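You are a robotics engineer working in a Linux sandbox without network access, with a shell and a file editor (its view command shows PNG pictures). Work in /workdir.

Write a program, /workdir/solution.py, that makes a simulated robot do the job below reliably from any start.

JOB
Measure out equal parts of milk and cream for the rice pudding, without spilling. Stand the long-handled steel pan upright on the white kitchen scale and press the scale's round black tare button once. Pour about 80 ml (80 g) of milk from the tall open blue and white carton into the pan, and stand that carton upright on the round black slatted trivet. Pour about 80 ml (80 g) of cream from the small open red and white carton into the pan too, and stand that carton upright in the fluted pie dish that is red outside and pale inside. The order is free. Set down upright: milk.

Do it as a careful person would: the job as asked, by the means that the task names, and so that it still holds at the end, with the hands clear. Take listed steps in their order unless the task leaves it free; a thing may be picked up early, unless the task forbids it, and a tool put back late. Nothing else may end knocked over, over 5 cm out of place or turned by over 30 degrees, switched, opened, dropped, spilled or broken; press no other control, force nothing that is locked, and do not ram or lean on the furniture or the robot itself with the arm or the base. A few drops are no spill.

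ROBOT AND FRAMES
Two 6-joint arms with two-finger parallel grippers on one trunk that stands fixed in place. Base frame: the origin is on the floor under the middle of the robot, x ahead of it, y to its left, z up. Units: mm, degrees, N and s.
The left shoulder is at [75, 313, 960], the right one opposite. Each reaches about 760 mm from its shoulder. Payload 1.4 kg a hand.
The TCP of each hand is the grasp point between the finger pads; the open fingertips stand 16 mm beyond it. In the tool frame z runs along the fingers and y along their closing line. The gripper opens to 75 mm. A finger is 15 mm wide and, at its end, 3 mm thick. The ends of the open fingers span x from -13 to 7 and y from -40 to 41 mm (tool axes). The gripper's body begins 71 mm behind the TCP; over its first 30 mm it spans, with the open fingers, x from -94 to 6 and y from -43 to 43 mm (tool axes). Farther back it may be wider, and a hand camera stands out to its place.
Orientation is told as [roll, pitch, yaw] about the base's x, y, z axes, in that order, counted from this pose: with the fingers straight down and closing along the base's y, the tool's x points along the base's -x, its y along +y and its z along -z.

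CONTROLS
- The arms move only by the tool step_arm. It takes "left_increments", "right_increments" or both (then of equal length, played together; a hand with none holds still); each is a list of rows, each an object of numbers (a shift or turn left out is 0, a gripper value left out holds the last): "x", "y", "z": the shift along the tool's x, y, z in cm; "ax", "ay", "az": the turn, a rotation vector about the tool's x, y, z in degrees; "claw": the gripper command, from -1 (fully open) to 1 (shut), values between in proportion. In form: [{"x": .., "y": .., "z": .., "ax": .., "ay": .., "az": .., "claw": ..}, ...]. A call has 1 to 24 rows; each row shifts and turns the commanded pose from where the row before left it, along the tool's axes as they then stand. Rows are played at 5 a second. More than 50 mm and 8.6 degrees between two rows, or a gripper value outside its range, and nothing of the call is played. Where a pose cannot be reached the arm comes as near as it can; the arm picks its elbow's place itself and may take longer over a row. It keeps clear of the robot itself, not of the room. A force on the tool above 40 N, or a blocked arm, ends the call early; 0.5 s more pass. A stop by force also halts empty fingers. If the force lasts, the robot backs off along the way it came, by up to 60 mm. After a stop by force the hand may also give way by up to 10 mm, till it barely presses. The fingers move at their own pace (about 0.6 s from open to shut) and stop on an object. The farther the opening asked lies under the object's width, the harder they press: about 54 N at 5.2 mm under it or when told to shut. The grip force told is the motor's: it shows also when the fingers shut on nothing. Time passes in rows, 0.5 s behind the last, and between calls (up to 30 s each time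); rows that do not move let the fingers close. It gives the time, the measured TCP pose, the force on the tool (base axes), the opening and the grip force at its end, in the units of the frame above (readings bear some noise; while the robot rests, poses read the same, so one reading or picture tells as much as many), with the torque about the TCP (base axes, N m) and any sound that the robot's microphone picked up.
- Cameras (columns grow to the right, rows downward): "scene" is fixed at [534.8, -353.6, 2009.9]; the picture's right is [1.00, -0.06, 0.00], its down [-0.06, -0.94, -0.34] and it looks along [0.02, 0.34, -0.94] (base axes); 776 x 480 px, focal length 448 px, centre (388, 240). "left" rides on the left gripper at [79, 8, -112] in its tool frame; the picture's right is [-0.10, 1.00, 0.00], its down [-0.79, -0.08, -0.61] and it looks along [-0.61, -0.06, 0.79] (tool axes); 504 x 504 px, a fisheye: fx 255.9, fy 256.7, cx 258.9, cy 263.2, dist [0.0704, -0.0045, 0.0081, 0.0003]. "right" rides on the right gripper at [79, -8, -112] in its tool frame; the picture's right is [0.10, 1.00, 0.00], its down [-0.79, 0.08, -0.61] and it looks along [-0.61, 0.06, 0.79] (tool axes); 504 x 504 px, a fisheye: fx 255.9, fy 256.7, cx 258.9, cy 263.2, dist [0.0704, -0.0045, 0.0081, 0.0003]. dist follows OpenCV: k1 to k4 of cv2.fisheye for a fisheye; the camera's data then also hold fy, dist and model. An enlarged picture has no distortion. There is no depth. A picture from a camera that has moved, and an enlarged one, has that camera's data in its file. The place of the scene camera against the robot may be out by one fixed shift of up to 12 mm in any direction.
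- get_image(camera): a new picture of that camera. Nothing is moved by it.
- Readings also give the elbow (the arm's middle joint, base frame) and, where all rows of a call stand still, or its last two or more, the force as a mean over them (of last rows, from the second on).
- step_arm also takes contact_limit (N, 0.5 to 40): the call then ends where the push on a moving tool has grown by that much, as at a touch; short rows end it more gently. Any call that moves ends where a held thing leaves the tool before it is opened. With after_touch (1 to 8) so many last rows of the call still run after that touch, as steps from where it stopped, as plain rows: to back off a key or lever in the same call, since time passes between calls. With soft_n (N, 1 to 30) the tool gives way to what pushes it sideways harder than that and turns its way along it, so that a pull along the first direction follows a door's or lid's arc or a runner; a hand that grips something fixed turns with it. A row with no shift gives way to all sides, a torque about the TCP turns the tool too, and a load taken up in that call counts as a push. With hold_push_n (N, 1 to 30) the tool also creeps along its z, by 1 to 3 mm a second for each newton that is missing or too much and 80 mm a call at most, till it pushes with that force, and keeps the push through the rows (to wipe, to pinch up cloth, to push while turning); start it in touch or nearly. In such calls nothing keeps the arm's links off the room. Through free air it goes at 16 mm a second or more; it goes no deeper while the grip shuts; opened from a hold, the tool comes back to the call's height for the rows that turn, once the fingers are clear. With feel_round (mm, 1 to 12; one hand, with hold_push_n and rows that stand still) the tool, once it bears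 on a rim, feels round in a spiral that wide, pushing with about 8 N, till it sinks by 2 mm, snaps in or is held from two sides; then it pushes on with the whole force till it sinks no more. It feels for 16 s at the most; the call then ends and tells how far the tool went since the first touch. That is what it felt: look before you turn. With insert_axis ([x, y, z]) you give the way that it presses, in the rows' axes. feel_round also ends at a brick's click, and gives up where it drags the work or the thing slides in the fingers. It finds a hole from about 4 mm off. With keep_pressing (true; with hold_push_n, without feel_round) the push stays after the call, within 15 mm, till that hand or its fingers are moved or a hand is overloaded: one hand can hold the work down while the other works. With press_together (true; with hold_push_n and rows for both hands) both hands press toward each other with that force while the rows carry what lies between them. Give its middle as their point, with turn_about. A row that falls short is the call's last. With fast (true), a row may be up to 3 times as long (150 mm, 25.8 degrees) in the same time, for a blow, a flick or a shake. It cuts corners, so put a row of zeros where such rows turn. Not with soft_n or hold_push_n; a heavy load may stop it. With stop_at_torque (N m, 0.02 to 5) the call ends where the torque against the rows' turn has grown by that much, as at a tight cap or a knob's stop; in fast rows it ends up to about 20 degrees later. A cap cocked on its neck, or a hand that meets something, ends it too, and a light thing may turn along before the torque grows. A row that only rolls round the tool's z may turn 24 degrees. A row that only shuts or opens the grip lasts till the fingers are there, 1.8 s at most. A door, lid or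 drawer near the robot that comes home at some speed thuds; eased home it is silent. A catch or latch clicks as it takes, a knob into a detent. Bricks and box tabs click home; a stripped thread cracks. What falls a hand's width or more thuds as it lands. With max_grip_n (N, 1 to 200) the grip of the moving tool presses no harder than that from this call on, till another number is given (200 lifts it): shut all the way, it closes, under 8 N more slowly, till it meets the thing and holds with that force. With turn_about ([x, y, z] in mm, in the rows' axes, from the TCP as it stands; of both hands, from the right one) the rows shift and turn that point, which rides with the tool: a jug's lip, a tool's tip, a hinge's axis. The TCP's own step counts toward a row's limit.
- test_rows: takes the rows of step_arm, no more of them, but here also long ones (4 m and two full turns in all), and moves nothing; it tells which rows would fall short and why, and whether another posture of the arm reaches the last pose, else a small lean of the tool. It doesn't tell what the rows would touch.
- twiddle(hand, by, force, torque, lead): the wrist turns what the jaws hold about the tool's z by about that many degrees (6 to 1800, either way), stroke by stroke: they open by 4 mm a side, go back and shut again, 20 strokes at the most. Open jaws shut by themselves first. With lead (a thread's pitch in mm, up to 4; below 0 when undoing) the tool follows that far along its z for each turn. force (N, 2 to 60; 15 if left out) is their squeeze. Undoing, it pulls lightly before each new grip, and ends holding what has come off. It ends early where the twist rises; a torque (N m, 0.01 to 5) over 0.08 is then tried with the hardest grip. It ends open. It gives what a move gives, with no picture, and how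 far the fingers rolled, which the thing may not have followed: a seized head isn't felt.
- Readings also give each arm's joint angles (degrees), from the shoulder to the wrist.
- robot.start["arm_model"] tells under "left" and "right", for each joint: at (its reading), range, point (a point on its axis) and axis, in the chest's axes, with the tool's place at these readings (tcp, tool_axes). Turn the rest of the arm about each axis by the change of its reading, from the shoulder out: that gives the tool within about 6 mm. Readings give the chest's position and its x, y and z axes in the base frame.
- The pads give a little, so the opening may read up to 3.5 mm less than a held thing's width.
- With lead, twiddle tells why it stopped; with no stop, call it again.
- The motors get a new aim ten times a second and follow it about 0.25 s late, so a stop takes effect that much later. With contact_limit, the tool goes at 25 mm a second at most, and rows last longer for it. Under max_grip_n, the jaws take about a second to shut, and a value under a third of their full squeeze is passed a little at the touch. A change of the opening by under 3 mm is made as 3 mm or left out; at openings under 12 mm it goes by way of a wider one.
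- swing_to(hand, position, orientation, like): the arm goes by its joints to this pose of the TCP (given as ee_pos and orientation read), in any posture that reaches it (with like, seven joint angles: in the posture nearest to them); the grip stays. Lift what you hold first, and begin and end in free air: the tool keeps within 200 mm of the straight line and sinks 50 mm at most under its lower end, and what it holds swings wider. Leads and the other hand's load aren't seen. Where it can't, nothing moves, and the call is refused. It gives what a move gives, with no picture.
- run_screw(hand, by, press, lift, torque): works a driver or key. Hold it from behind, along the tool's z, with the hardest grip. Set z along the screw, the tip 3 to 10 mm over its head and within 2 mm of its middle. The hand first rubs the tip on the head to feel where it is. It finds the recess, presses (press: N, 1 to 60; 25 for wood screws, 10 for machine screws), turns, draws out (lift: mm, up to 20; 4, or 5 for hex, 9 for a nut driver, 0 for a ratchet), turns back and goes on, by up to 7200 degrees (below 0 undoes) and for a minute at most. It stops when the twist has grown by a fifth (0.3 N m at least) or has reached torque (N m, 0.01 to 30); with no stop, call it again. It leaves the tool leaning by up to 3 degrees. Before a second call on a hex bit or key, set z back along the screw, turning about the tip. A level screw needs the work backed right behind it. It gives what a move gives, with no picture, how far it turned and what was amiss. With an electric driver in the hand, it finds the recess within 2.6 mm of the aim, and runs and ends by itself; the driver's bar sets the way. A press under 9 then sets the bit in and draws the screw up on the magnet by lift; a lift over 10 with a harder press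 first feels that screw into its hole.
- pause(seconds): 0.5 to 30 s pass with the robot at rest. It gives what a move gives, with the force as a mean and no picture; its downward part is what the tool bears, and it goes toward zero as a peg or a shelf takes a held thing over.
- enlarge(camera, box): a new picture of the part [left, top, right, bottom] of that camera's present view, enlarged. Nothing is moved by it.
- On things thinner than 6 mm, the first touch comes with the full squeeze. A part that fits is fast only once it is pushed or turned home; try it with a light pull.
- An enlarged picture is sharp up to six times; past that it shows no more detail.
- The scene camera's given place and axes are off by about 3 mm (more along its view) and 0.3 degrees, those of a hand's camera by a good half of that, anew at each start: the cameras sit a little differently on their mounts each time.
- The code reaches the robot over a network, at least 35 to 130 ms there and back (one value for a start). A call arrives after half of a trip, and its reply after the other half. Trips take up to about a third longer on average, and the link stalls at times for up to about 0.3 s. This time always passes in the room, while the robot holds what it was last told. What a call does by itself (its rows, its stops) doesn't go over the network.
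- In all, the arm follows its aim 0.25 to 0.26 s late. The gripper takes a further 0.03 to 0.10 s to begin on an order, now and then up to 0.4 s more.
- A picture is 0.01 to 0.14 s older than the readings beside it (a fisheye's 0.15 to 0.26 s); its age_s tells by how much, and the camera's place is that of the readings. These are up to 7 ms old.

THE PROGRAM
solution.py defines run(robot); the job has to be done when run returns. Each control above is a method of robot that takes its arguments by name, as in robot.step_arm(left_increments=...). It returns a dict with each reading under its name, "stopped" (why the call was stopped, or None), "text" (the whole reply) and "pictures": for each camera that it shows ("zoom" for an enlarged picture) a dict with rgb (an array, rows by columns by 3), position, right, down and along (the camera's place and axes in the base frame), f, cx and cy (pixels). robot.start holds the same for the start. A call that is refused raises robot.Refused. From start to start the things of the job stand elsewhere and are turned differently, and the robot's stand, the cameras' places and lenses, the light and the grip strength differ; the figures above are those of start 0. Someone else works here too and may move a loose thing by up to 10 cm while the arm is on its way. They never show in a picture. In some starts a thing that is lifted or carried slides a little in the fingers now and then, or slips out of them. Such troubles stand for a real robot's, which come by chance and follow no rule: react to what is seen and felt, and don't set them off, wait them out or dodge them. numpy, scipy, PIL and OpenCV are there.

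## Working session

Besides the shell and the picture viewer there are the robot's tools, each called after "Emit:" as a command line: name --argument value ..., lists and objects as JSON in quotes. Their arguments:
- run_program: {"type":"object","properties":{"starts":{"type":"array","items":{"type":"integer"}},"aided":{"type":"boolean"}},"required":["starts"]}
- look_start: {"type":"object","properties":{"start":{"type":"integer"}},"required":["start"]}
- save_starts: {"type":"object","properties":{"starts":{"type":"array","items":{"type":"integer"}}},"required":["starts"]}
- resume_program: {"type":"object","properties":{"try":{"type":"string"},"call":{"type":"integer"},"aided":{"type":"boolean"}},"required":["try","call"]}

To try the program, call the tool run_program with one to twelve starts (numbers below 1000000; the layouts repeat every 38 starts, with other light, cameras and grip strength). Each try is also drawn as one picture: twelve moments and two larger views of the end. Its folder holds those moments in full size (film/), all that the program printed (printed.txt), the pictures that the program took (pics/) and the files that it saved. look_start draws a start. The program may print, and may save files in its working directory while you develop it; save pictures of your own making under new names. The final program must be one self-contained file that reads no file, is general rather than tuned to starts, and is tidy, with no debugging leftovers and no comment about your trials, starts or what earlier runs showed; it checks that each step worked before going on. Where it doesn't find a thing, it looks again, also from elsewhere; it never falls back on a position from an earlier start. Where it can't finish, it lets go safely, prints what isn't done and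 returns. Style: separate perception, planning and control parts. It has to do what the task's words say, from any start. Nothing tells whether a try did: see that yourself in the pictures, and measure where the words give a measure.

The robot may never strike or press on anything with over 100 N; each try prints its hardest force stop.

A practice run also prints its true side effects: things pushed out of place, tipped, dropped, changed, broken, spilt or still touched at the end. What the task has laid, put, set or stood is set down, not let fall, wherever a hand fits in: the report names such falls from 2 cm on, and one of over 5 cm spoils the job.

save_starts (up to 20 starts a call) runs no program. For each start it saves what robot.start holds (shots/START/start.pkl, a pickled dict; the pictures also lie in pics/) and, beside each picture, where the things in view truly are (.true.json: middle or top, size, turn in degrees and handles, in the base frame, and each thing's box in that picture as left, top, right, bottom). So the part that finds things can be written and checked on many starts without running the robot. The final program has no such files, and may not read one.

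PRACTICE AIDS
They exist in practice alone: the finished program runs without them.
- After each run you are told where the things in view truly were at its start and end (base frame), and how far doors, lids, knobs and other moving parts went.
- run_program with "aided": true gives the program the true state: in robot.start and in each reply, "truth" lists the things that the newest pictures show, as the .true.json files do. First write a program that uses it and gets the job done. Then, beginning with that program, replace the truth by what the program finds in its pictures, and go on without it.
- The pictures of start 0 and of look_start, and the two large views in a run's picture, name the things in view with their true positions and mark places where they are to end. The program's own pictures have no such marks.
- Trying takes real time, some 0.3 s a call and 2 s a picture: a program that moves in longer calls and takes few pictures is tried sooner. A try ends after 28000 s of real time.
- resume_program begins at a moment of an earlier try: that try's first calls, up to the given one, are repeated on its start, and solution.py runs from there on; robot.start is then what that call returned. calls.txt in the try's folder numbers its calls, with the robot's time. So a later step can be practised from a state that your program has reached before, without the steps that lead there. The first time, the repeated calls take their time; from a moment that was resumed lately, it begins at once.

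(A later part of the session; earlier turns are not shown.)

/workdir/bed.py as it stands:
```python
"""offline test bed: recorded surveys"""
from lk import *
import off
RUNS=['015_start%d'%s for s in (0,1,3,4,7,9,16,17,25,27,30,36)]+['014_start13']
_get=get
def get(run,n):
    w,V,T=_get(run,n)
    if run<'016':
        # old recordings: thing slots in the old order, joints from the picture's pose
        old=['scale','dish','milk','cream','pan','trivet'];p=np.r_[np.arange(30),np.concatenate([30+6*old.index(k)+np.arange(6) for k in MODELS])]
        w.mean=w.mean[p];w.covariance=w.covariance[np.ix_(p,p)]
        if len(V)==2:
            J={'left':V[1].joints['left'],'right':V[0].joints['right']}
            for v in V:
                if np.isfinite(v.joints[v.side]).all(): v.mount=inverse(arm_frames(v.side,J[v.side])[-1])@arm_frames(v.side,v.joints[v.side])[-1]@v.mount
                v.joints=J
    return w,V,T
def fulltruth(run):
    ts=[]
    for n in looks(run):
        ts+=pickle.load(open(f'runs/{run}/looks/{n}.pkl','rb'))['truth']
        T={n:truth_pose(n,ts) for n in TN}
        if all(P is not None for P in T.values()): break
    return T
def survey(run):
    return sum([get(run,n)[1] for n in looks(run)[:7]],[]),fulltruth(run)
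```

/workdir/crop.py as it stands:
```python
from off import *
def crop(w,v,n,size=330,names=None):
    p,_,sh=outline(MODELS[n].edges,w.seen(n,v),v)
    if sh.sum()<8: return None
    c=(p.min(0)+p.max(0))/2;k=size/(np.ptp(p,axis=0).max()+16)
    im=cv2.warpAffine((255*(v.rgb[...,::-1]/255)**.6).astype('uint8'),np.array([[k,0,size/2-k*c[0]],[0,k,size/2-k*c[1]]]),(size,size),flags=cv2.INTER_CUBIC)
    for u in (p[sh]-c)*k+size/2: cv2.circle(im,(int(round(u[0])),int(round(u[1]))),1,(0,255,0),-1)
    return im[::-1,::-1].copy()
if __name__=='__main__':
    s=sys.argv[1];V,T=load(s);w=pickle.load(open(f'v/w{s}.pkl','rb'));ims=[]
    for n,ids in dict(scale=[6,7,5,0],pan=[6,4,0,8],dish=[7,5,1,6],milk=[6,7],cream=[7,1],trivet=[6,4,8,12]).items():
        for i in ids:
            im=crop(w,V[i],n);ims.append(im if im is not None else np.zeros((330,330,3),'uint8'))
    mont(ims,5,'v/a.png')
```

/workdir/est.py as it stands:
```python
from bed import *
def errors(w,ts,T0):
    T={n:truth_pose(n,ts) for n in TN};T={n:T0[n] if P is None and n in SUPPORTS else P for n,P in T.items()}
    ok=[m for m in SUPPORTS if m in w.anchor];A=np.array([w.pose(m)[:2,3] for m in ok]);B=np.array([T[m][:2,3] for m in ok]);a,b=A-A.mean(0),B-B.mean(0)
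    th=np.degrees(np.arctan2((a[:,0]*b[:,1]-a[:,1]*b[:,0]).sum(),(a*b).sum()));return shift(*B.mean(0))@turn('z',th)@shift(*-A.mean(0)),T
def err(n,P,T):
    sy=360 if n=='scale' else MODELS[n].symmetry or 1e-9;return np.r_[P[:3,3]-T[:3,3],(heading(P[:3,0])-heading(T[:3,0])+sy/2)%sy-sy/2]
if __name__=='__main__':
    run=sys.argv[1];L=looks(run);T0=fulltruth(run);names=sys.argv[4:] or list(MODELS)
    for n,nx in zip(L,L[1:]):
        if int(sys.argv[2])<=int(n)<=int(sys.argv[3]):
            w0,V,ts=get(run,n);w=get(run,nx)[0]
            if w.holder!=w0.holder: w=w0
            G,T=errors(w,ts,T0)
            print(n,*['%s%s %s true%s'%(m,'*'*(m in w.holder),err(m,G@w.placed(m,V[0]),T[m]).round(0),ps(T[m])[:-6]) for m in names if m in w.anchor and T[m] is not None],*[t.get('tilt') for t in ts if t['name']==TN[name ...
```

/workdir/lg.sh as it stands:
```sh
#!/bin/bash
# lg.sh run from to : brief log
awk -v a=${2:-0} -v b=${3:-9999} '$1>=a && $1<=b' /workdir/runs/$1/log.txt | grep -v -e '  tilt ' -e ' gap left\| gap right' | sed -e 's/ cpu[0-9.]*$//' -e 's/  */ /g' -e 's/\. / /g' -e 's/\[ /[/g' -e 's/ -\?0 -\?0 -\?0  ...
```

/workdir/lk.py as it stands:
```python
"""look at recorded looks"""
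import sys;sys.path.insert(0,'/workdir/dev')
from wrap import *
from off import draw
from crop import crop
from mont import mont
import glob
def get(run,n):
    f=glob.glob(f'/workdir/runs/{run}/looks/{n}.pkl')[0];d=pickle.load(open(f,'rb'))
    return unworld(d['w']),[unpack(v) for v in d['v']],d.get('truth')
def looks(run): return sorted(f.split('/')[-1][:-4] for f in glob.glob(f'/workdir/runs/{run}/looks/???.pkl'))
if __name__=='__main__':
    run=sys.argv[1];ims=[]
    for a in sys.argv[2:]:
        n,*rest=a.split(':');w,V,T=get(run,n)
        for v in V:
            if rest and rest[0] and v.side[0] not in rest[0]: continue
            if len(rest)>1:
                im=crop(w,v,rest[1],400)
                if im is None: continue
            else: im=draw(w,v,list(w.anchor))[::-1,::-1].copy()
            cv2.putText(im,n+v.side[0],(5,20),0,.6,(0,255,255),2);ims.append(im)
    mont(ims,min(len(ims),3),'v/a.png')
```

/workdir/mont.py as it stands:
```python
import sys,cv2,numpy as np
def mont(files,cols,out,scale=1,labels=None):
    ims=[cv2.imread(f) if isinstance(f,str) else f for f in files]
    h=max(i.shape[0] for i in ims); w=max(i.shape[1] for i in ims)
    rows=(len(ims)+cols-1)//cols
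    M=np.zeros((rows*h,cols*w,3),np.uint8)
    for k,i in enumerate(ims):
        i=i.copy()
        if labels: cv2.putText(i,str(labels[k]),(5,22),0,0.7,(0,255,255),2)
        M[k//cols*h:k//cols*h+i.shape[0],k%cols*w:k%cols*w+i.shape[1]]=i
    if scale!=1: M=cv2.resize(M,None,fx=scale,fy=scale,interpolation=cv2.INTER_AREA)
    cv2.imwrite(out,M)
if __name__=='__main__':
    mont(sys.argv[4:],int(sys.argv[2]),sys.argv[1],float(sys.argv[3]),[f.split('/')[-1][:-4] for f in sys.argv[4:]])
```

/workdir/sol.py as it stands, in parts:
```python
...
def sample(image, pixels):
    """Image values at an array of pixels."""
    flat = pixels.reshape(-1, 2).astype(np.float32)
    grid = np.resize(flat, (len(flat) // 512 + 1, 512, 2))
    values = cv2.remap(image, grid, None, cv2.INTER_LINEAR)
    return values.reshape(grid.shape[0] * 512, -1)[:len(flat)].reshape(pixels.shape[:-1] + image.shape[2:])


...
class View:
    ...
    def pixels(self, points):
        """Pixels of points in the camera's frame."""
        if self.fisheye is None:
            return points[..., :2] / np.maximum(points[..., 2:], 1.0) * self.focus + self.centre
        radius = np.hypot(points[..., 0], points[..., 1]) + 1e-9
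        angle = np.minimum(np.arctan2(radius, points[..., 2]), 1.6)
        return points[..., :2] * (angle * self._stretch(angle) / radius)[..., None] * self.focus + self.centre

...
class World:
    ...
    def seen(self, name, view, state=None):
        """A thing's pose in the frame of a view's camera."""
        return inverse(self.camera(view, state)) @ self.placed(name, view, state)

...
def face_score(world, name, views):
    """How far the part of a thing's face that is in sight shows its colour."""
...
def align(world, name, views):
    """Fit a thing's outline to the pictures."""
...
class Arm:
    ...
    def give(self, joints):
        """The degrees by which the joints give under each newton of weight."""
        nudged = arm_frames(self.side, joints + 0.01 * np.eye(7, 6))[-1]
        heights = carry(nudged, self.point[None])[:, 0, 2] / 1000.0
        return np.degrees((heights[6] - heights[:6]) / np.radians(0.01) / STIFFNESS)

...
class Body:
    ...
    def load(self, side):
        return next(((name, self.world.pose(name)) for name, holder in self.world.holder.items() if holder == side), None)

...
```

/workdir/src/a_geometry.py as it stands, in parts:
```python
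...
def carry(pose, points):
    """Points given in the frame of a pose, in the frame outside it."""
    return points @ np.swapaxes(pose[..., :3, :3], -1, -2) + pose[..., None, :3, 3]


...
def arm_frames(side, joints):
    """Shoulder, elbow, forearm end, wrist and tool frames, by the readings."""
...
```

View /workdir/v/a.png

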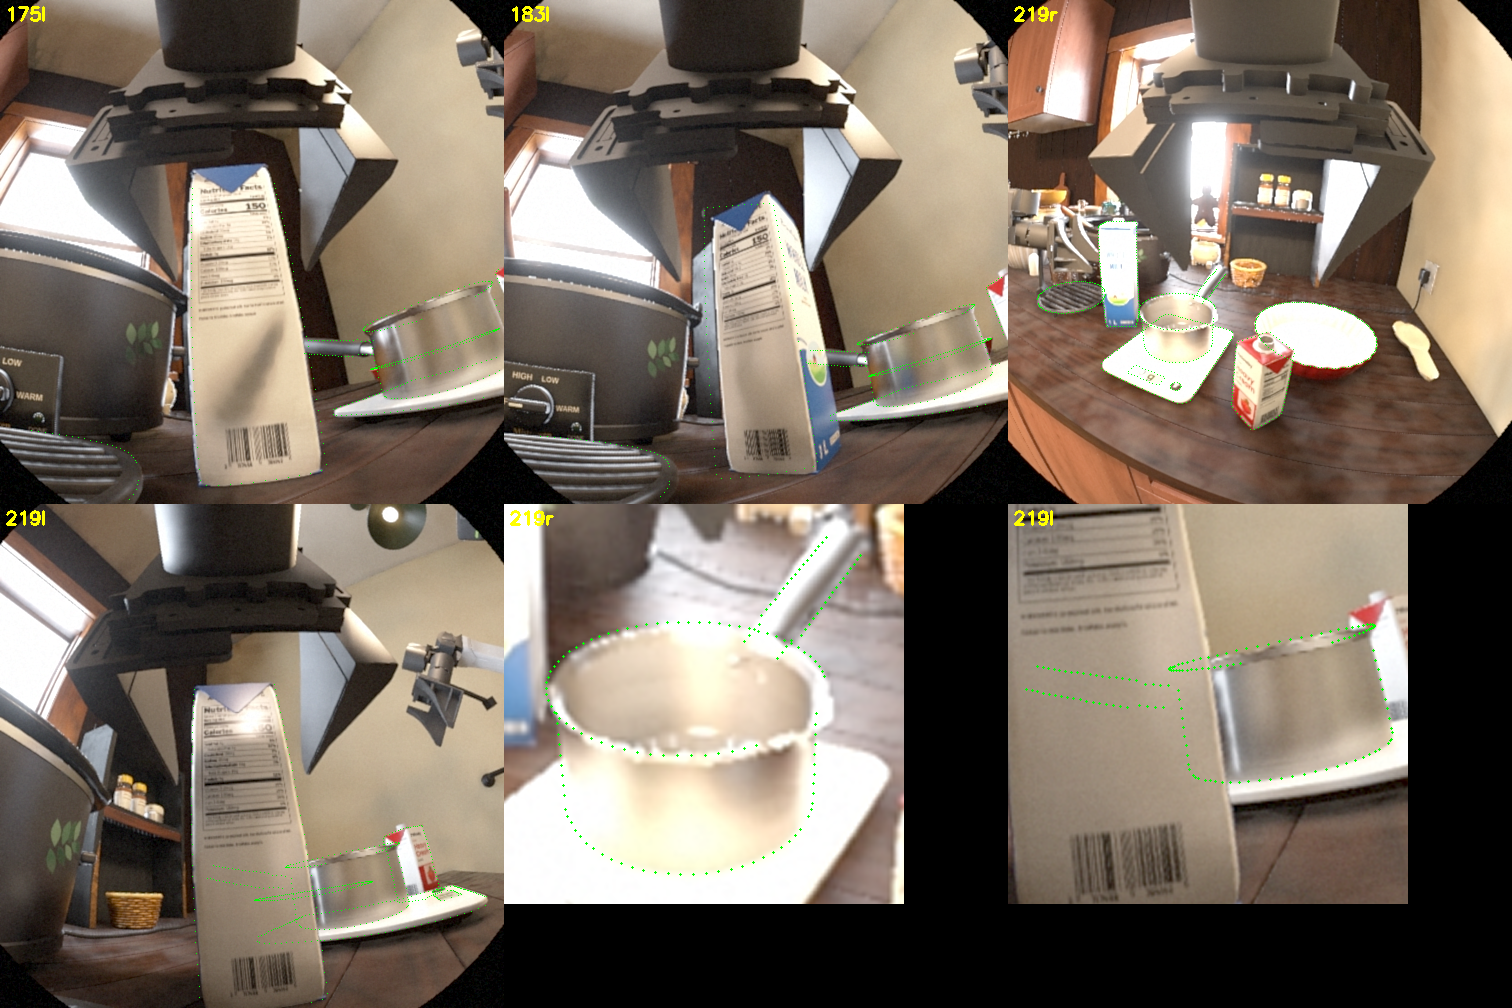

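```bash
cd /workdir; python est.py 019_start52 159 200 milk 2>&1 | tail -12; sed -n 170,184p runs/019_start52/calls.txt | cut -c1-250; ls runs/019_start52; cat > f1.py <<'E'
from lk import *
for n in ('097','104','163','219','249'):
    w,V,T=get('019_start52',n)
    f=align(w,'pan',V)
    print(n,f.count,f.quality,face_score(f.world,'pan',V))
    for v in V:
        px=v.pixels(carry(f.world.seen('pan',v),HANDLE));print('  ',v.side,sample(v.rgb.astype('f4'),px)[::3].astype(int).tolist(), v.rgb.mean())
E
python f1.py
```

```text
159 milk [-4. -1.  0.  1.] true[587 117 900|153 0
163 milk [-3. -1.  0.  1.] true[587 117 900|153 0
169 milk [-3. -3.  0.  2.] true[587 117 900|153 0
175 milk [-3. -2.  0.  2.] true[587 117 900|153 0
183 milk [ 8. 12.  0. 32.] true[576 103 900|123 0
187 milk [-3. -3.  0.  0.] true[576 103 900|123 0
190 milk [-4. -4.  0.  0.] true[576 103 900|123 0
195 milk [-1. -2.  0. -1.] true[576 103 900|123 0
199 milk [-2. -1.  0. -2.] true[576 103 900|123 0
170 225.9 s step_arm
171 226.9 s step_arm
172 227.9 s step_arm
173 229.0 s pause
174 229.1 s get_image
175 229.1 s get_image
176 231.1 s step_arm
177 233.7 s step_arm
178 235.4 s step_arm
179 237.2 s step_arm
180 241.0 s step_arm
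181 242.1 s pause
182 242.2 s get_image
183 242.3 s get_image
184 246.3 s pause
calls.txt
film
film.png
log.txt
looks
pics
printed.txt
solution.py
097 169.64090733135515 0.43218602620284763 0.7370906076752223
   left [[63, 54, 48], [0, 0, 0], [0, 0, 0], [0, 0, 0]] 98.69299965356512
   right [[176, 171, 172], [172, 167, 168], [195, 193, 193], [188, 186, 188]] 93.92222799613673
104 170.38681462199395 0.41271619457748865 0.7180650024009602
   left [[68, 61, 57], [0, 0, 0], [0, 0, 0], [0, 0, 0]] 101.94806495128915
   right [[182, 179, 180], [171, 169, 169], [197, 196, 196], [204, 204, 204]] 91.3826163181322
163 153.01959854513805 0.6920960959842416 0.9543513887458377
   left [[97, 101, 109], [96, 99, 107], [114, 119, 127], [146, 153, 164]] 99.87520996052741
   right [[158, 154, 152], [155, 152, 150], [171, 168, 168], [171, 168, 167]] 93.67491155412782
219 120.18313626427467 0.31302266069519336 0.3548172260392069
   left [[125, 104, 84], [120, 100, 83], [120, 101, 83], [117, 98, 80]] 85.4073719765684
   right [[229, 226, 226], [228, 227, 228], [250, 250, 250], [251, 251, 251]] 101.38173185941044
249 118.7079598988683 0.39521365312522666 0.3996084184764186
   left [[130, 108, 86], [124, 105, 86], [123, 104, 82], [117, 98, 80]] 86.82049031032166
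   right [[213, 211, 211], [209, 208, 210], [246, 247, 248], [251, 250, 253]] 93.7635240824725
```

```bash
cd /workdir; awk '$1>=172 && $1<=183' runs/019_start52/log.txt | cut -c1-200; ls runs/019_start52/pics | sed -n 1,400p | tr '\n' ' ' | cut -c1-1500; cat runs/019_start52/printed.txt; ls runs/019_start52/film
```

```text
172 227.9   trim left off [ 1.5 -0.5 -1.3] bias [-0.4  0.2 -0.5  0.1 -0.5 -0.2] F0.0
175 229.0   look  dis 60:99 mil 128:117 cre 56:115 sca 117:95 pan 151:50/46/45 tri 54:101  cpu0.9
178 235.4   gap left 0.0 58.5
180 241.0 !!! Lost milk
180 241.0 FIND milk
000_left.json 000_left.png 000_right.json 000_right.png 000_scene.json 000_scene.png 007_left.json 007_left.png 008_right.json 008_right.png 012_left.json 012_left.png 013_right.json 013_right.png 016_left.json 016_left.png 017_right.json 017_right.png 021_left.json 021_left.png 022_right.json 022_right.png 026_left.json 026_left.png 027_right.json 027_right.png 030_left.json 030_left.png 031_right.json 031_right.png 035_left.json 035_left.png 036_right.json 036_right.png 041_left.json 041_left.png 042_right.json 042_right.png 049_left.json 049_left.png 050_right.json 050_right.png 055_left.json 055_left.png 056_right.json 056_right.png 063_left.json 063_left.png 064_right.json 064_right.png 072_left.json 072_left.png 073_right.json 073_right.png 077_left.json 077_left.png 078_right.json 078_right.png 082_left.json 082_left.png 083_right.json 083_right.png 086_left.json 086_left.png 087_right.json 087_right.png 091_left.json 091_left.png 092_right.json 092_right.png 096_left.json 096_left.png 097_right.json 097_right.png 102_left.json 102_left.png 103_right.json 103_right.png 113_left.json 113_left.png 114_right.json 114_right.png 118_left.json 118_left.png 119_right.json 119_right.png 121_left.json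 121_left.png 122_right.json 122_right.png 126_left.json 126_left.png 127_right.json 127_right.png 130_left.json 130_left.png 131_right.json 131_right.png 135_left.json 135_left.png 136_right.json 136_right.png 139_left.json 139_left.png 140_right.json 140_right.png 146_left.json 1
Stopped: cannot see the pan.
Not done: the milk is not on the trivet; the cream is not on the dish; 0 g of milk are measured out, not 80 g; 0 g of cream are measured out, not 80 g.
00_0s.png
01_25s.png
02_69s.png
03_93s.png
04_120s.png
05_154s.png
06_206s.png
07_255s.png
08_323s.png
09_401s.png
10_498s.png
11_597s.png
```

```bash
cd /workdir; sed -n 1,195p src/a_geometry.py
```

```text
"""Measure milk and cream into a pan on a kitchen scale.

Units are mm, degrees, N and g. A pose is a 4 x 4 matrix, or a stack of them.
The parts are: geometry, models of the things, perception, planning, control
and the job itself.
"""
import collections
import contextlib
import functools
import itertools

import cv2
import numpy as np
from scipy.optimize import least_squares
from scipy.sparse import csr_matrix
from scipy.sparse.csgraph import dijkstra
from scipy.spatial import ConvexHull, cKDTree
from scipy.spatial.distance import cdist
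from scipy.spatial.transform import Rotation


class Trouble(Exception):
    """A step of the job cannot be done."""


class Setback(Trouble):
    """A step has gone wrong in a way that another try may put right."""


class Lost(Setback):
    """The thing that is named is not where it was thought to be."""


# ---------------------------------------------------------------------------
# Geometry
# ---------------------------------------------------------------------------

SIDES = ("left", "right")
UP = np.array([0.0, 0.0, 1.0])
COUNTER = 900.0
UPPER_ARM, FOREARM, WRIST = 264.0, (245.0, 60.0), 74.0
OPENING = 75.0


def other(side):
    return SIDES[1 - SIDES.index(side)]


def table(*axes):
    """All combinations of the given values, as one array for each."""
    return [part.ravel() for part in np.meshgrid(*axes, indexing="ij")]


def shift(x=0.0, y=0.0, z=0.0):
    offset = np.stack(np.broadcast_arrays(x, y, z), -1)
    pose = np.tile(np.eye(4), offset.shape[:-1] + (1, 1))
    pose[..., :3, 3] = offset
    return pose


def turn(axis, degrees):
    """Rotation about the axis "x", "y" or "z"."""
    angle = np.radians(degrees)
    i, j = {"x": (1, 2), "y": (2, 0), "z": (0, 1)}[axis]
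    pose = np.tile(np.eye(4), np.shape(angle) + (1, 1))
    pose[..., i, i] = pose[..., j, j] = np.cos(angle)
    pose[..., j, i] = np.sin(angle)
    pose[..., i, j] = -np.sin(angle)
    return pose


def to_pose(vector):
    """Pose from a position and a rotation vector."""
    pose = shift(*vector[:3])
    pose[:3, :3] = cv2.Rodrigues(np.radians(vector[3:6]))[0]
    return pose


def to_vector(pose):
    return np.r_[pose[:3, 3], Rotation.from_matrix(pose[:3, :3]).as_rotvec(degrees=True)]


def inverse(pose):
    return np.linalg.inv(pose)


def carry(pose, points):
    """Points given in the frame of a pose, in the frame outside it."""
    return points @ np.swapaxes(pose[..., :3, :3], -1, -2) + pose[..., None, :3, 3]


def length(vectors):
    return np.sqrt(np.sum(np.square(vectors), -1))


def heading(vector):
    return np.degrees(np.arctan2(vector[..., 1], vector[..., 0]))


def wrap(degrees):
    return (degrees + 180.0) % 360.0 - 180.0


def lean(pose):
    return np.degrees(np.arccos(np.clip(pose[..., 2, 2], -1, 1)))


def upright(pose, height):
    """A pose set straight, with its foot at a height."""
    return shift(*pose[:2, 3], height) @ turn("z", heading(pose[:3, 0]))


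def between(start, end, parts):
    return start + np.multiply.outer(parts, end - start)


LEVEL_TOOL = turn("y", 90.0)
WRIST_TO_TCP = shift(44.0, 0.0, 166.3)
LENS, FINGERTIP = np.array([79.0, 0.0, -112.0]), np.array([4.0, 0.0, 16.0])


def hand_pose(x=0.0, y=0.0, z=0.0, yaw=0.0, dip=0.0, roll=0.0):
    """The tool at a place, heading for yaw and pointing down by dip."""
    return shift(x, y, z) @ turn("z", yaw) @ turn("y", dip) @ turn("x", roll) @ LEVEL_TOOL


def hand_state(tool):
    """The six values from which hand_pose makes a tool pose."""
    attitude = Rotation.from_matrix((tool @ LEVEL_TOOL.T)[:3, :3])
    return np.r_[tool[:3, 3], attitude.as_euler("ZYX", degrees=True)]


def arm_frames(side, joints):
    """Shoulder, elbow, forearm end, wrist and tool frames, by the readings."""
    sign = -1.0 if side == "left" else 1.0
    q = np.moveaxis(np.asarray(joints, float), -1, 0)
    shoulder = shift(60.0, -300.0 * sign, 960.0) @ turn("z", sign * q[0]) @ shift(20.0)
    elbow = shoulder @ turn("y", q[1]) @ shift(z=UPPER_ARM) @ turn("y", q[2] - 90.0)
    forearm = elbow @ shift(FOREARM[0], 0.0, FOREARM[1]) @ turn("y", q[3])
    wrist = forearm @ shift(WRIST) @ turn("z", sign * (90.0 - q[4])) @ turn("x", sign * q[5])
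    return shoulder, elbow, forearm, wrist, wrist @ LEVEL_TOOL @ WRIST_TO_TCP


def arm_joints(side, tool):
    """Joint angles for tool poses, NaN where they are out of reach."""
    sign = -1.0 if side == "left" else 1.0
    wrist = shift(-60.0, 300.0 * sign, -960.0) @ tool @ inverse(LEVEL_TOOL @ WRIST_TO_TCP)
    swing = heading(wrist[..., :3, 3])
    m = turn("z", -swing) @ wrist
    pitch = np.arctan2(-m[..., 2, 0], m[..., 0, 0])
    yaw = np.degrees(np.arcsin(np.clip(m[..., 1, 0], -1, 1)))
    roll = np.degrees(np.arctan2(-m[..., 1, 2], m[..., 1, 1]))
    out = m[..., 0, 3] - 20.0 - WRIST * np.cos(pitch)
    up = m[..., 2, 3] + WRIST * np.sin(pitch)
    lower = np.hypot(*FOREARM)
    cosine = (out ** 2 + up ** 2 - UPPER_ARM ** 2 - lower ** 2) / (2 * UPPER_ARM * lower)
    bend = np.arccos(np.where(abs(cosine) <= 1, cosine, np.nan))
    q2 = np.degrees(np.arctan2(out, up) - np.arctan2(lower * np.sin(bend), UPPER_ARM + lower * cosine))
    q3 = np.degrees(bend + np.arctan2(FOREARM[1], FOREARM[0]))
    q4 = wrap(np.degrees(pitch) - q2 - q3 + 90.0)
    return np.stack([sign * swing, q2, q3, q4, 90.0 - sign * yaw, sign * roll], -1)


FINGER_BALLS = 32
COARSE_BALLS = np.r_[0:32:4, 15, 31:54]


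def hand_balls(gap):
    """Balls as rows of middle and radius that cover the gripper, its fingers first."""
    finger = []
    for z, count in ((12.0, 2), (0.0, 3), (-14.0, 3), (-30.0, 4), (-50.0, 4)):
        radius = 5.6 - 0.1 * z
        finger += [(x, gap / 2 + radius - 1, z, radius) for x in np.linspace(7 - radius, z - 28 + radius, count)]
    body = [(x, y, -85.0, 18.0) for x in (-78.0, -44.0, -10.0) for y in (-28.0, 0.0, 28.0)]
    rest = [(-44, 0, -122, 35), (-44, 0, -166, 42), (10, 0, -120, 16), (45, 0, -120, 14), (79, 0, -120, 21)]
    return np.vstack([finger, np.multiply(finger, (1, -1, 1, 1)), body, rest])


def place_balls(pose, balls):
    middles = carry(pose, balls[:, :3])
    return np.concatenate([middles, np.broadcast_to(balls[:, 3:], middles.shape[:-1] + (1,))], -1)


def arm_balls(frames, gap):
    """Balls that cover an arm with the given frames, from the fingers to the elbow."""
    _, elbow, forearm, _, tool = frames
    links = np.array([(x, 0, FOREARM[1], 36) for x in (200, 160, 120, 80, 40)] + [(0, 0, 10, 55)], float)
    return np.concatenate([place_balls(tool, hand_balls(gap)),
                           place_balls(forearm, np.array([(0.0, 0, 0, 45), (WRIST, 0, 25, 42)])),
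                           place_balls(elbow, links)], -2)


def ball_distance(points, balls):
    """Distance from points to the nearest of some balls."""
    return (cdist(points.reshape(-1, 3), balls[:, :3]) - balls[:, 3]).min(1).reshape(points.shape[:-1])
```

```bash
cd /workdir; W=260 ./lg.sh 019_start0 60 125; W=260 ./lg.sh 019_start0 185 225; W=200 ./lg.sh 019_start0 345 375
```

```text
 62 92.1 look dis 99:111 mil 85:107 cre 49:95 sca 153:99 pan 111:92 tri 15:119 Dpan[-2.9 -1.3 -1.1 0.3 1.9 -1.1] held[475 244 942|85 l2.1] F4.0 gap7.3 true tilt 1
 62 92.1 PARK right
 62 92.1 LEAVE pan scale [578 -26 918|-0 l0.2]
 62 92.1 route left (480 184 1005|8 35 12) (441 -49 1013|-13 34 12) (380 -114 1023|-19 34 14) (408 -126 1008|-42 34 12) (518 -35 1006|-76 34 14)
 66 99.2 look dis 100:111 mil 33:69/73/51/50/50/50/50 cre 103:94 sca 88:92 pan 110:73/81 tri 5:128 Dpan[1.9 -0.2 -1.4 0.2 -0.7 0 ] Dl[0 1.4 -3.7] held[459 11 948|64 l1.1] F4.0 gap7.3 true tilt 0
 70 104.0 look dis 69:110 mil 20:70/63/63/71 cre 102:102 sca 32:93 pan 117:87 tri 0:0 held[405 -58 962|57 l0.3] F4.0 gap7.3 true tilt 1
 74 108.4 look dis 56:111 mil 11:45 cre 85:91 sca 18:97 pan 126:100 tri 5:126 held[449 -81 944|36 l1.7] F4.0 gap7.3 true tilt 1
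 78 113.5 look dis 55:112 mil 14:101 cre 60:99 sca 137:96 pan 124:74/68 tri 29:118 Dpan[-1.4 -3.8 -3.4 -3.1 0.6 -0.1] Dtri[4.9 4.7 0] held[579 -27 946|0 l2.0] F4.0 gap6.7 true tilt 0
 81 117.9 STOPPED stopped in row 2 (left hand): the arm was blocked; the commanded pose is now the measured one time: 117.9
 81 117.9 !!! Setback a move was stopped: stopped in row 2 (left hand): the arm was blocked; the commanded pose is now the measured one
 81 117.9 PARK right
 81 117.9 LEAVE pan scale [578 -25 918|-1 l0.2]
 81 117.9 route left (507 -27 989|-78 40 10) (517 -33 1011|-76 37 14)
 82 119.9 STOPPED stopped in row 4 (left hand): the arm was blocked; the commanded pose is now the measured one time: 119.9
 82 119.9 !!! Setback a move was stopped: stopped in row 4 (left hand): the arm was blocked; the commanded pose is now the measured one
 82 119.9 PARK right
 82 119.9 LEAVE pan scale [578 -25 918|-1 l0.2]
 82 119.9 route left (512 -33 1004|-77 38 13) (517 -33 1011|-76 37 14)
 83 121.7 STOPPED stopped in row 3 (left hand): the arm was blocked; the commanded pose is now the measured one time: 121.7
 83 121.7 !!! Setback a move was stopped: stopped in row 3 (left hand): the arm was blocked; the commanded pose is now the measured one
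 83 121.7 PARK right
 83 121.7 LEAVE pan scale [578 -25 918|-1 l0.2]
 83 121.7 route left (517 -34 1003|-77 37 14) (517 -33 1011|-76 37 14)
 84 123.5 STOPPED stopped in row 3 (left hand): the arm was blocked; the commanded pose is now the measured one time: 123.5
 84 123.5 !!! Setback a move was stopped: stopped in row 3 (left hand): the arm was blocked; the commanded pose is now the measured one
 84 123.5 PARK right
 84 123.5 LEAVE pan scale [578 -25 918|-1 l0.2]
 84 123.5 route left (514 -32 1008|-76 37 14) (517 -33 1011|-76 37 14)
 85 125.3 STOPPED stopped in row 3 (left hand): the arm was blocked; the commanded pose is now the measured one time: 125.3
 85 125.3 !!! Setback a move was stopped: stopped in row 3 (left hand): the arm was blocked; the commanded pose is now the measured one
 85 125.3 PARK right
 85 125.3 LEAVE pan scale [578 -25 918|-1 l0.2]
 85 125.3 route left (515 -31 1002|-77 38 13) (517 -33 1011|-76 37 14)
 86 127.2 STOPPED stopped in row 3 (left hand): the arm was blocked; the commanded pose is now the measured one time: 127.2
 86 127.2 !!! Setback a move was stopped: stopped in row 3 (left hand): the arm was blocked; the commanded pose is now the measured one
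 86 127.2 PARK right
 86 127.2 LEAVE pan scale [578 -25 918|-1 l0.2]
 86 127.2 route left (514 -34 997|-77 38 13) (517 -33 1011|-76 37 14)
 87 129.0 STOPPED stopped in row 3 (left hand): the arm was blocked; the commanded pose is now the measured one time: 129.0
 87 129.0 !!! Setback a move was stopped: stopped in row 3 (left hand): the arm was blocked; the commanded pose is now the measured one
 87 129.0 PARK right
 87 129.0 LEAVE pan scale [578 -25 918|-1 l0.2]
 87 129.0 route left (514 -31 1010|-76 37 14) (517 -33 1011|-76 37 14)
 91 131.3 look dis 56:110 mil 19:102 cre 63:101 sca 143:95 pan 122:100 tri 30:131 Dpan[-0 -1.6 -2.2 0.1 0.7 -0.4] held[596 -36 967|-2 l5.3] F4.1 gap5.6 true tilt 5
 94 135.1 trim left off [2.3 1.5 -3.5] bias [-0.2 0.3 -0.5 3.4 -0 0.9] F2.2
 97 136.1 look dis 56:111 mil 15:62 cre 57:103 sca 136:97 pan 126:106 tri 29:121 held[579 -24 934|-0 l0.8] F2.2 gap5.6 true tilt 2
100 141.2 bear left off [4.7 0.8 2.2] F-0.3
106 147.6 look dis 105:100 mil 26:97 cre 85:102 sca 133:93 pan 159:62/73/61 tri 32:115 
106 147.6 NEED pan
112 151.9 look dis 194:86 mil 74:102 cre 90:105 sca 265:92 pan 364:60/67/59 tri 73:80/89/83/41 Dmil[2.7 1.1 0 0 -0 -1.9] Dtri[-7.7 -2.8 -0 0.1 -0 0 ]
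112 151.9 !!! Lost pan
112 151.9 FIND pan
115 155.5 look dis 103:98 mil 29:85 cre 85:100 sca 132:94 pan 161:63/73/66 tri 32:102 Dtri[2.1 0.8 -0]
115 155.5 route right (289 -261 1186|7 48 -5) (506 -153 1097|60 42 0)
119 160.2 look dis 127:95 mil 28:79/102/91 cre 63:114 sca 149:98 pan 180:71/81/69/26 tri 30:109 Dmil[3.7 -0.6 0 -0.1 -0 5.5] Dpan[2.7 4.4 -0.2 -0 -0 6.6] Dtri[3.2 3.5 0]
123 165.6 look dis 102:81 mil 39:94 cre 35:106 sca 168:91 pan 179:75/71/88 tri 23:101 Dmil[-5.4 -2.1 0 0 -0 -4.4] Dpan[0.3 0.4 -0.3 0 -0 2.8] Dtri[2 1.7 0] Dr[-0.1 1.7 -0.6]
123 165.6 route right (506 -152 1096|60 42 0) (477 -167 1067|11 55 -0)
187 245.6 trim left off [4.8 -2.2 27.2] bias [-0.1 -3.9 1.3 4 0.7 -2.3] F0.0
190 246.7 look dis 64:110 mil 123:114 cre 55:102 sca 86:105 pan 137:88 tri 28:99 
197 255.5 STOPPED stopped in row 4 (left hand): the arm was blocked; the commanded pose is now the measured one time: 255.5
197 255.5 !!! Setback a move was stopped: stopped in row 4 (left hand): the arm was blocked; the commanded pose is now the measured one
197 255.5 POUR milk [264 150 66.] 130.0
197 255.5 route right (289 -261 1186|7 48 -5) (516 -166 1134|59 30 0)
201 259.1 look PRI 0:100 dis 85:96 cre 18:104 sca 95:101 pan 132:90 tri 27:107 held[628 150 902|57 l2.5] F2.0 gap66.4 true tilt 1
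205 263.3 look PRI 0:100 dis 44:73/76/76 cre 0:0 sca 84:96 pan 156:95 tri 19:86 held[627 152 902|57 l2.7] F2.0 gap66.4 true tilt 1
206 263.3 weigh 0
206 263.3 route left (627 144 1055|-33 0 3) (600 122 1105|-36 -0 0)
210 266.8 look PRI 0:0 dis 39:72/74/31/70/32/24/31 mil 84:88 cre 5:93 sca 78:101 pan 118:114 tri 18:82 Ddis[-0.7 2.3 -0] Dmil[-4.2 -0.4 -0.7 -1.1 1.9 -2.6] Dsca[-1.4 1.4 0 0 -0 0.1] Dl[-0 -0 -1.9] held[596 119 950|51 l2.1] F2.0 gap66.4 true tilt 2
213 274.1 trim left off [-0.4 -2.5 -0.7] bias [0 0.2 0 0 0.1 -0.2] F2.0
216 275.1 look PRI 0:0 dis 56:78/87/26/20/28/28/28 mil 89:73/82 cre 24:119 sca 102:101 pan 176:121 tri 23:99 Ddis[1.1 -2.7 0.1 0.1 0.3 -0 ] Dmil[-2.9 -6 -4 0.1 -0.1 -0.1] Dcre[-0.4 2.2 -0.1 0 0 -0.9] Dtri[0 2.8 0] held[609 191 973|43 l47.9] F2.0 gap66.4 true t
217 278.0 STOPPED stopped in row 2 (left hand): the arm was blocked; the commanded pose is now the measured one time: 278.0
217 278.0 !!! Setback a move was stopped: stopped in row 2 (left hand): the arm was blocked; the commanded pose is now the measured one
218 279.7 STOPPED stopped in row 3 (left hand): the arm was blocked; the commanded pose is now the measured one time: 279.7
218 279.7 !!! Setback a move was stopped: stopped in row 3 (left hand): the arm was blocked; the commanded pose is now the measured one
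218 279.7 POUR milk [264 147.2 66 ] 130.0
218 279.7 route right (515 -165 1133|59 30 0) (516 -166 1134|59 30 0)
222 282.0 look PRI 0:100 dis 51:87 cre 23:117 sca 123:103 pan 172:112 tri 23:105 held[602 195 974|42 l48.1] F2.0 gap66.4 true tilt 48
223 282.0 weigh 0
223 282.0 route left (591 81 1081|-25 21 46) (598 127 1109|-36 1 2)
346 366.0 look PRI 0:0 dis 43:78/70/76/76/36 mil 69:99 cre 0:0 sca 104:101 pan 157:100 tri 28:95 held[610 333 938|56 l0.1] F-1.3 gap66.1 true tilt 0
349 371.6 bear left off [1.8 -0.2 3.7] F-0.3
359 383.2 !!! Lost milk
359 383.2 look dis 41:74/75/78 mil 126:72/104/105/84 cre 7:113 sca 113:102 pan 172:100 tri 28:94 dis 41:75/78/75 mil 126:68/104/111 cre 7:115 sca 113:102 pan 172:100 tri 29:87 Dmil[10.5 10.9 0 0 0 22.
359 383.2 FIND milk
362 385.6 look dis 41:75/79/80/47 mil 117:104 cre 7:104 sca 113:102 pan 173:98 tri 26:90 
362 385.6 route left (543 378 1076|-34 -0 3) (498 324 1125|12 54 0)
367 395.0 look dis 48:67/82/82 mil 151:98 cre 0:0 sca 117:99 pan 162:97 tri 95:97 Ddis[-5.2 -0.4 -0] Dpan[-0.9 -2.4 -0.1 -0 -0 -0.4] Dtri[-0.8 -7.1 0.2] Dl[2.2 2.3 0 ]
367 395.0 route left (500 327 1125|13 53 0) (497 429 1125|13 54 0)
371 398.6 look dis 39:77/77/77/34/34/34/34 mil 122:104 cre 0:0 sca 102:100 pan 119:111 tri 92:101 
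371 398.6 found mil 245:62/50/96/98
371 398.6 TAKE cream
371 398.6 grip 9.4 right (-4 0 78|0 22 0)
371 398.6 PARK left
371 398.6 route left (497 428 1125|13 54 -0) (290 256 1163|-12 55 -3)
375 406.9 look dis 73:93 mil 92:96 cre 31:100 sca 161:95 pan 163:106 tri 68:104 Dcre[-3.7 -1.1 -0 0 -0 -1.5] Dtri[1.5 1.6 0.1]
375 406.9 route right (516 -166 1134|59 30 0) (447 -332 1049|16 25 0) (428 -390 1015|4 22 0)
```

```bash
cd /workdir; W=250 ./lg.sh 019_start0 1 61 | cut -c1-250; W=260 ./lg.sh 019_start0 160 197; sed -n 79,88p runs/019_start0/calls.txt
```

```text
 32 35.4 survey dis 748:106 mil 899:105 cre 417:100 sca 1210:101/101 pan 918:72 tri 334:117
 32 35.4 left [-0.1 0.7 0.1 6.6 -1.4 1 20.4 -4.9 -6.7]
 32 35.4 right [0.1 0.2 -0.5 0.6 1.8 -2.7 -9.5 3.9 2 ]
 32 35.4 dish[728 -270 900|0 l0.1][739 -264 900|-93 l0.0] milk[625 139 900|55 l0.0][633 146 900|-35 l0.0] cream[526 -386 900|4 l0.0][537 -383 900|95 l0.0] scale[560 -26 900|-0 l0.1][570 -20 900|0 l0.0] pan[474 245 900|86 l0.0][486 252 900|90 l0.0] tr
 32 35.4 TAKE pan
 32 35.4 grip 2.8 left (-62 -11 61|-78 34 12)
 32 35.4 PARK right
 33 61.4 route left (296 252 1161|-12 55 -3) (481 183 1043|8 34 12)
 37 66.8 look dis 99:111 mil 109:107 cre 49:103 sca 153:99 pan 139:72/71/78/44 tri 36:107 
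 39 71.1 trim left off [-0.1 -0.8 -1.3] bias [0 -0.2 0] F0.0
 42 72.2 look dis 102:112 mil 93:105 cre 49:105 sca 156:99 pan 142:65/63/65 tri 17:115 
 45 76.2 trim left off [-1.7 0.8 0.3] bias [0 -0.2 0.1 0.4 0.1 0 ] F0.0
 48 77.3 look dis 100:111 mil 95:108 cre 49:103 sca 155:100 pan 146:70/60/71 tri 17:114 
 55 85.8 bear left off [-0.4 1.3 -0.9] F3.8
 59 91.1 trim left off [-0.7 1.2 -2.6] bias [0 0.1 -0.1 0.9 0.5 0 ] F4.0
164 216.6 look dis 95:103 mil 95:116 cre 24:96 sca 173:103 pan 110:92 tri 91:81 
165 216.6 weigh 0
165 216.6 TAKE milk
165 216.6 grip 7.9 left (0 4 115|-90 6 0)
165 216.6 PARK right
165 216.6 route right (435 -99 1006|30 55 0) (287 -262 1185|7 49 -5)
169 222.6 look dis 89:112 mil 117:105 cre 81:102 sca 136:106 pan 121:104 tri 83:107 Dtri[-0.5 -4.2 0 0 0 -0.1] Dr[1.8 0.8 1.2]
170 225.2 route left (292 255 1162|-11 56 -2) (538 203 1026|-36 6 -0)
174 230.2 look dis 83:111 mil 143:108 cre 84:98 sca 156:107 pan 148:96 tri 95:71/124/122 Dtri[-5.9 -2.6 -0.1 0.1 -0.2 -0 ]
178 236.8 look dis 61:109 mil 143:108 cre 84:107 sca 102:102 pan 128:84 tri 50:115 
181 241.2 trim left off [5.6 -0.2 23.8] bias [-0.1 -3.9 1.6 4 0.8 -2.5] F0.0
184 242.2 look dis 65:107 mil 125:107 cre 55:108 sca 88:104 pan 136:93 tri 27:96 Dl[-0.3 1 -1.6]
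187 245.6 trim left off [4.8 -2.2 27.2] bias [-0.1 -3.9 1.3 4 0.7 -2.3] F0.0
190 246.7 look dis 64:110 mil 123:114 cre 55:102 sca 86:105 pan 137:88 tri 28:99 
197 255.5 STOPPED stopped in row 4 (left hand): the arm was blocked; the commanded pose is now the measured one time: 255.5
197 255.5 !!! Setback a move was stopped: stopped in row 4 (left hand): the arm was blocked; the commanded pose is now the measured one
197 255.5 POUR milk [264 150 66.] 130.0
197 255.5 route right (289 -261 1186|7 48 -5) (516 -166 1134|59 30 0)
79 115.5 s step_arm
80 116.5 s step_arm
81 117.9 s step_arm
82 119.9 s step_arm
83 121.7 s step_arm
84 123.5 s step_arm
85 125.3 s step_arm
86 127.2 s step_arm
87 129.0 s step_arm
88 130.3 s step_arm
```

```bash
cd /workdir; cat cmdoff.py; ls runs/019_start0/looks/*s.pkl; cat > f2.py <<'E'
from lk import *
for f in sorted(glob.glob('runs/019_start0/looks/*s.pkl'))[2:14]:
    d=pickle.load(open(f,'rb'));A=d['arms']['left']
    fk=arm_frames('left',A.joints)[-1]
    print(f[-8:],'q',A.joints,'aim-q',A.aim-A.joints,'bias',A.bias,'F%.1f'%A.force,'cmd-read',A.command[:3,3]-A.reading[:3,3],'fk-read',fk[:3,3]-A.reading[:3,3], 'give',A.give(A.aim)*A.force, (arm_frames('left',A.aim-A.force*A.give(A.aim))[-1]-arm_frames('left',A.aim)[-1])[:3,3])
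E
python f2.py
```

```text
from off import *
from scipy.optimize import least_squares
for s in (0,4,7,17,25,27,29,36):
    st,log=pickle.load(open(f'runs/013_start{s}/log.pkl','rb'))
    for h in SIDES:
        C=[];Rd=[]
        for hh,a,r,c in log:
            if hh==h:
                T=shift(*c[0]);T[:3,:3]=c[1];C.append(T);Rd.append(read_pose(a,h))
        C=np.array(C);Rd=np.array(Rd);S0=read_pose(st,h)
        def res(x): return (arm_joints(h,S0@to_pose(x)@inverse(S0)@C)-arm_joints(h,Rd)).ravel()
        f=least_squares(res,np.zeros(6));print(s,h[0],'raw',res(np.zeros(6)).reshape(-1,6).mean(0),'fit rms',np.sqrt((f.fun.reshape(-1,6)**2).mean(0)),'cmd0',(S0@to_pose(f.x))[:3,3].round(),S0[:3,3].round(),f.x[3:])
runs/019_start0/looks/000s.pkl
runs/019_start0/looks/032s.pkl
runs/019_start0/looks/062s.pkl
runs/019_start0/looks/081s.pkl
runs/019_start0/looks/082s.pkl
runs/019_start0/looks/083s.pkl
runs/019_start0/looks/084s.pkl
runs/019_start0/looks/085s.pkl
runs/019_start0/looks/086s.pkl
runs/019_start0/looks/087s.pkl
runs/019_start0/looks/127s.pkl
runs/019_start0/looks/165s.pkl
runs/019_start0/looks/197s.pkl
runs/019_start0/looks/218s.pkl
runs/019_start0/looks/336s.pkl
runs/019_start0/looks/371s.pkl
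runs/019_start0/looks/409s.pkl
runs/019_start0/looks/499s.pkl
runs/019_start0/looks/522s.pkl
062s.pkl q [ 25.   -1.9 113.3  11.3 117.8   7.6] aim-q [ 0.1 -0.3  0.2 -0.7  0.  -0.3] bias [ 0.   0.1 -0.1  0.9  0.5  0. ] F4.0 cmd-read [ 9.4  4.2 24.3] fk-read [-0.1 -0.2  0.3] give [ 0.   1.1  1.1  3.  -1.7  1.7] [ 8.5  2.2 25.9]
081s.pkl q [ 29.4  31.3  69.5  32.3  56.2 -46.8] aim-q [0. 0. 0. 0. 0. 0.] bias [0. 0. 0. 0. 0. 0.] F4.1 cmd-read [ 0.3  0.2 -0.3] fk-read [ 0.3  0.2 -0.3] give [0.  1.7 1.3 4.9 0.2 1.8] [14.3 -7.9 40.6]
082s.pkl q [ 29.7  30.8  68.3  31.1  56.1 -47.6] aim-q [0. 0. 0. 0. 0. 0.] bias [0. 0. 0. 0. 0. 0.] F4.1 cmd-read [-0.3 -0.4 -0.6] fk-read [-0.3 -0.4 -0.6] give [0.  1.8 1.4 5.2 0.2 1.9] [13.4 -7.4 43. ]
083s.pkl q [ 29.5  31.4  68.1  29.8  55.8 -47.7] aim-q [0. 0. 0. 0. 0. 0.] bias [0. 0. 0. 0. 0. 0.] F4.1 cmd-read [-0.1 -0.3  0.6] fk-read [-0.1 -0.3  0.6] give [0.  1.8 1.4 5.2 0.2 1.9] [13.3 -7.3 43.9]
084s.pkl q [ 29.5  30.3  68.5  30.6  56.  -48. ] aim-q [0. 0. 0. 0. 0. 0.] bias [0. 0. 0. 0. 0. 0.] F4.1 cmd-read [ 0.  -0.4  0.1] fk-read [ 0.  -0.4  0.1] give [0.  1.8 1.4 5.2 0.2 1.9] [13.2 -7.2 43.6]
085s.pkl q [ 29.5  31.   68.5  30.6  56.2 -47.8] aim-q [0. 0. 0. 0. 0. 0.] bias [0. 0. 0. 0. 0. 0.] F4.1 cmd-read [0.1 0.6 0.1] fk-read [0.1 0.6 0.1] give [0.  1.8 1.4 5.2 0.2 1.9] [13.5 -7.4 43.2]
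086s.pkl q [ 29.7  31.6  68.4  30.6  56.  -47.9] aim-q [0. 0. 0. 0. 0. 0.] bias [0. 0. 0. 0. 0. 0.] F4.1 cmd-read [-0.1 -0.2 -0.5] fk-read [-0.1 -0.2 -0.5] give [0.  1.8 1.4 5.1 0.2 1.9] [13.7 -7.6 42.9]
087s.pkl q [ 29.4  30.1  68.7  30.2  55.8 -47.9] aim-q [0. 0. 0. 0. 0. 0.] bias [0. 0. 0. 0. 0. 0.] F4.1 cmd-read [0.2 0.5 0.1] fk-read [0.2 0.5 0.1] give [0.  1.8 1.4 5.2 0.2 2. ] [13.1 -7.2 43.8]
127s.pkl q [ 28.4  30.7  58.7  35.2  55.3 -47.3] aim-q [ 0.4  1.2 -0.   2.1  0.4  0.1] bias [-0.2  0.3 -0.5  3.4 -0.   0.9] F0.0 cmd-read [ -9.9   4.9 -29.2] fk-read [0.  0.2 0.6] give [0. 0. 0. 0. 0. 0.] [0. 0. 0.]
165s.pkl q [  6.2 -27.4  89.1  72.1  85.9  -1.3] aim-q [  3.8   9.4 -13.    8.3   4.2   1.2] bias [-0.2  0.3 -0.5  3.4 -0.   0.9] F0.0 cmd-read [-3.  -2.4 15.6] fk-read [ 0.3 -0.2 -0.3] give [ 0.  0.  0.  0. -0.  0.] [0. 0. 0.]
197s.pkl q [  9.   19.1 108.6 -45.2  67.2  -3.7] aim-q [0. 0. 0. 0. 0. 0.] bias [0. 0. 0. 0. 0. 0.] F2.0 cmd-read [0.  0.1 0.5] fk-read [0.  0.1 0.5] give [ 0.   0.8  0.7  2.8 -0.1  0.2] [-0.4  0.4 24.4]
218s.pkl q [ 26.5  15.2  91.1  -2.9  92.8 -46.7] aim-q [0. 0. 0. 0. 0. 0.] bias [0. 0. 0. 0. 0. 0.] F2.0 cmd-read [-0.1  0.1 -0.3] fk-read [-0.1  0.1 -0.3] give [ 0.   0.8  0.7  2.4 -0.3  1. ] [ 2.2  0.3 23.4]
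```

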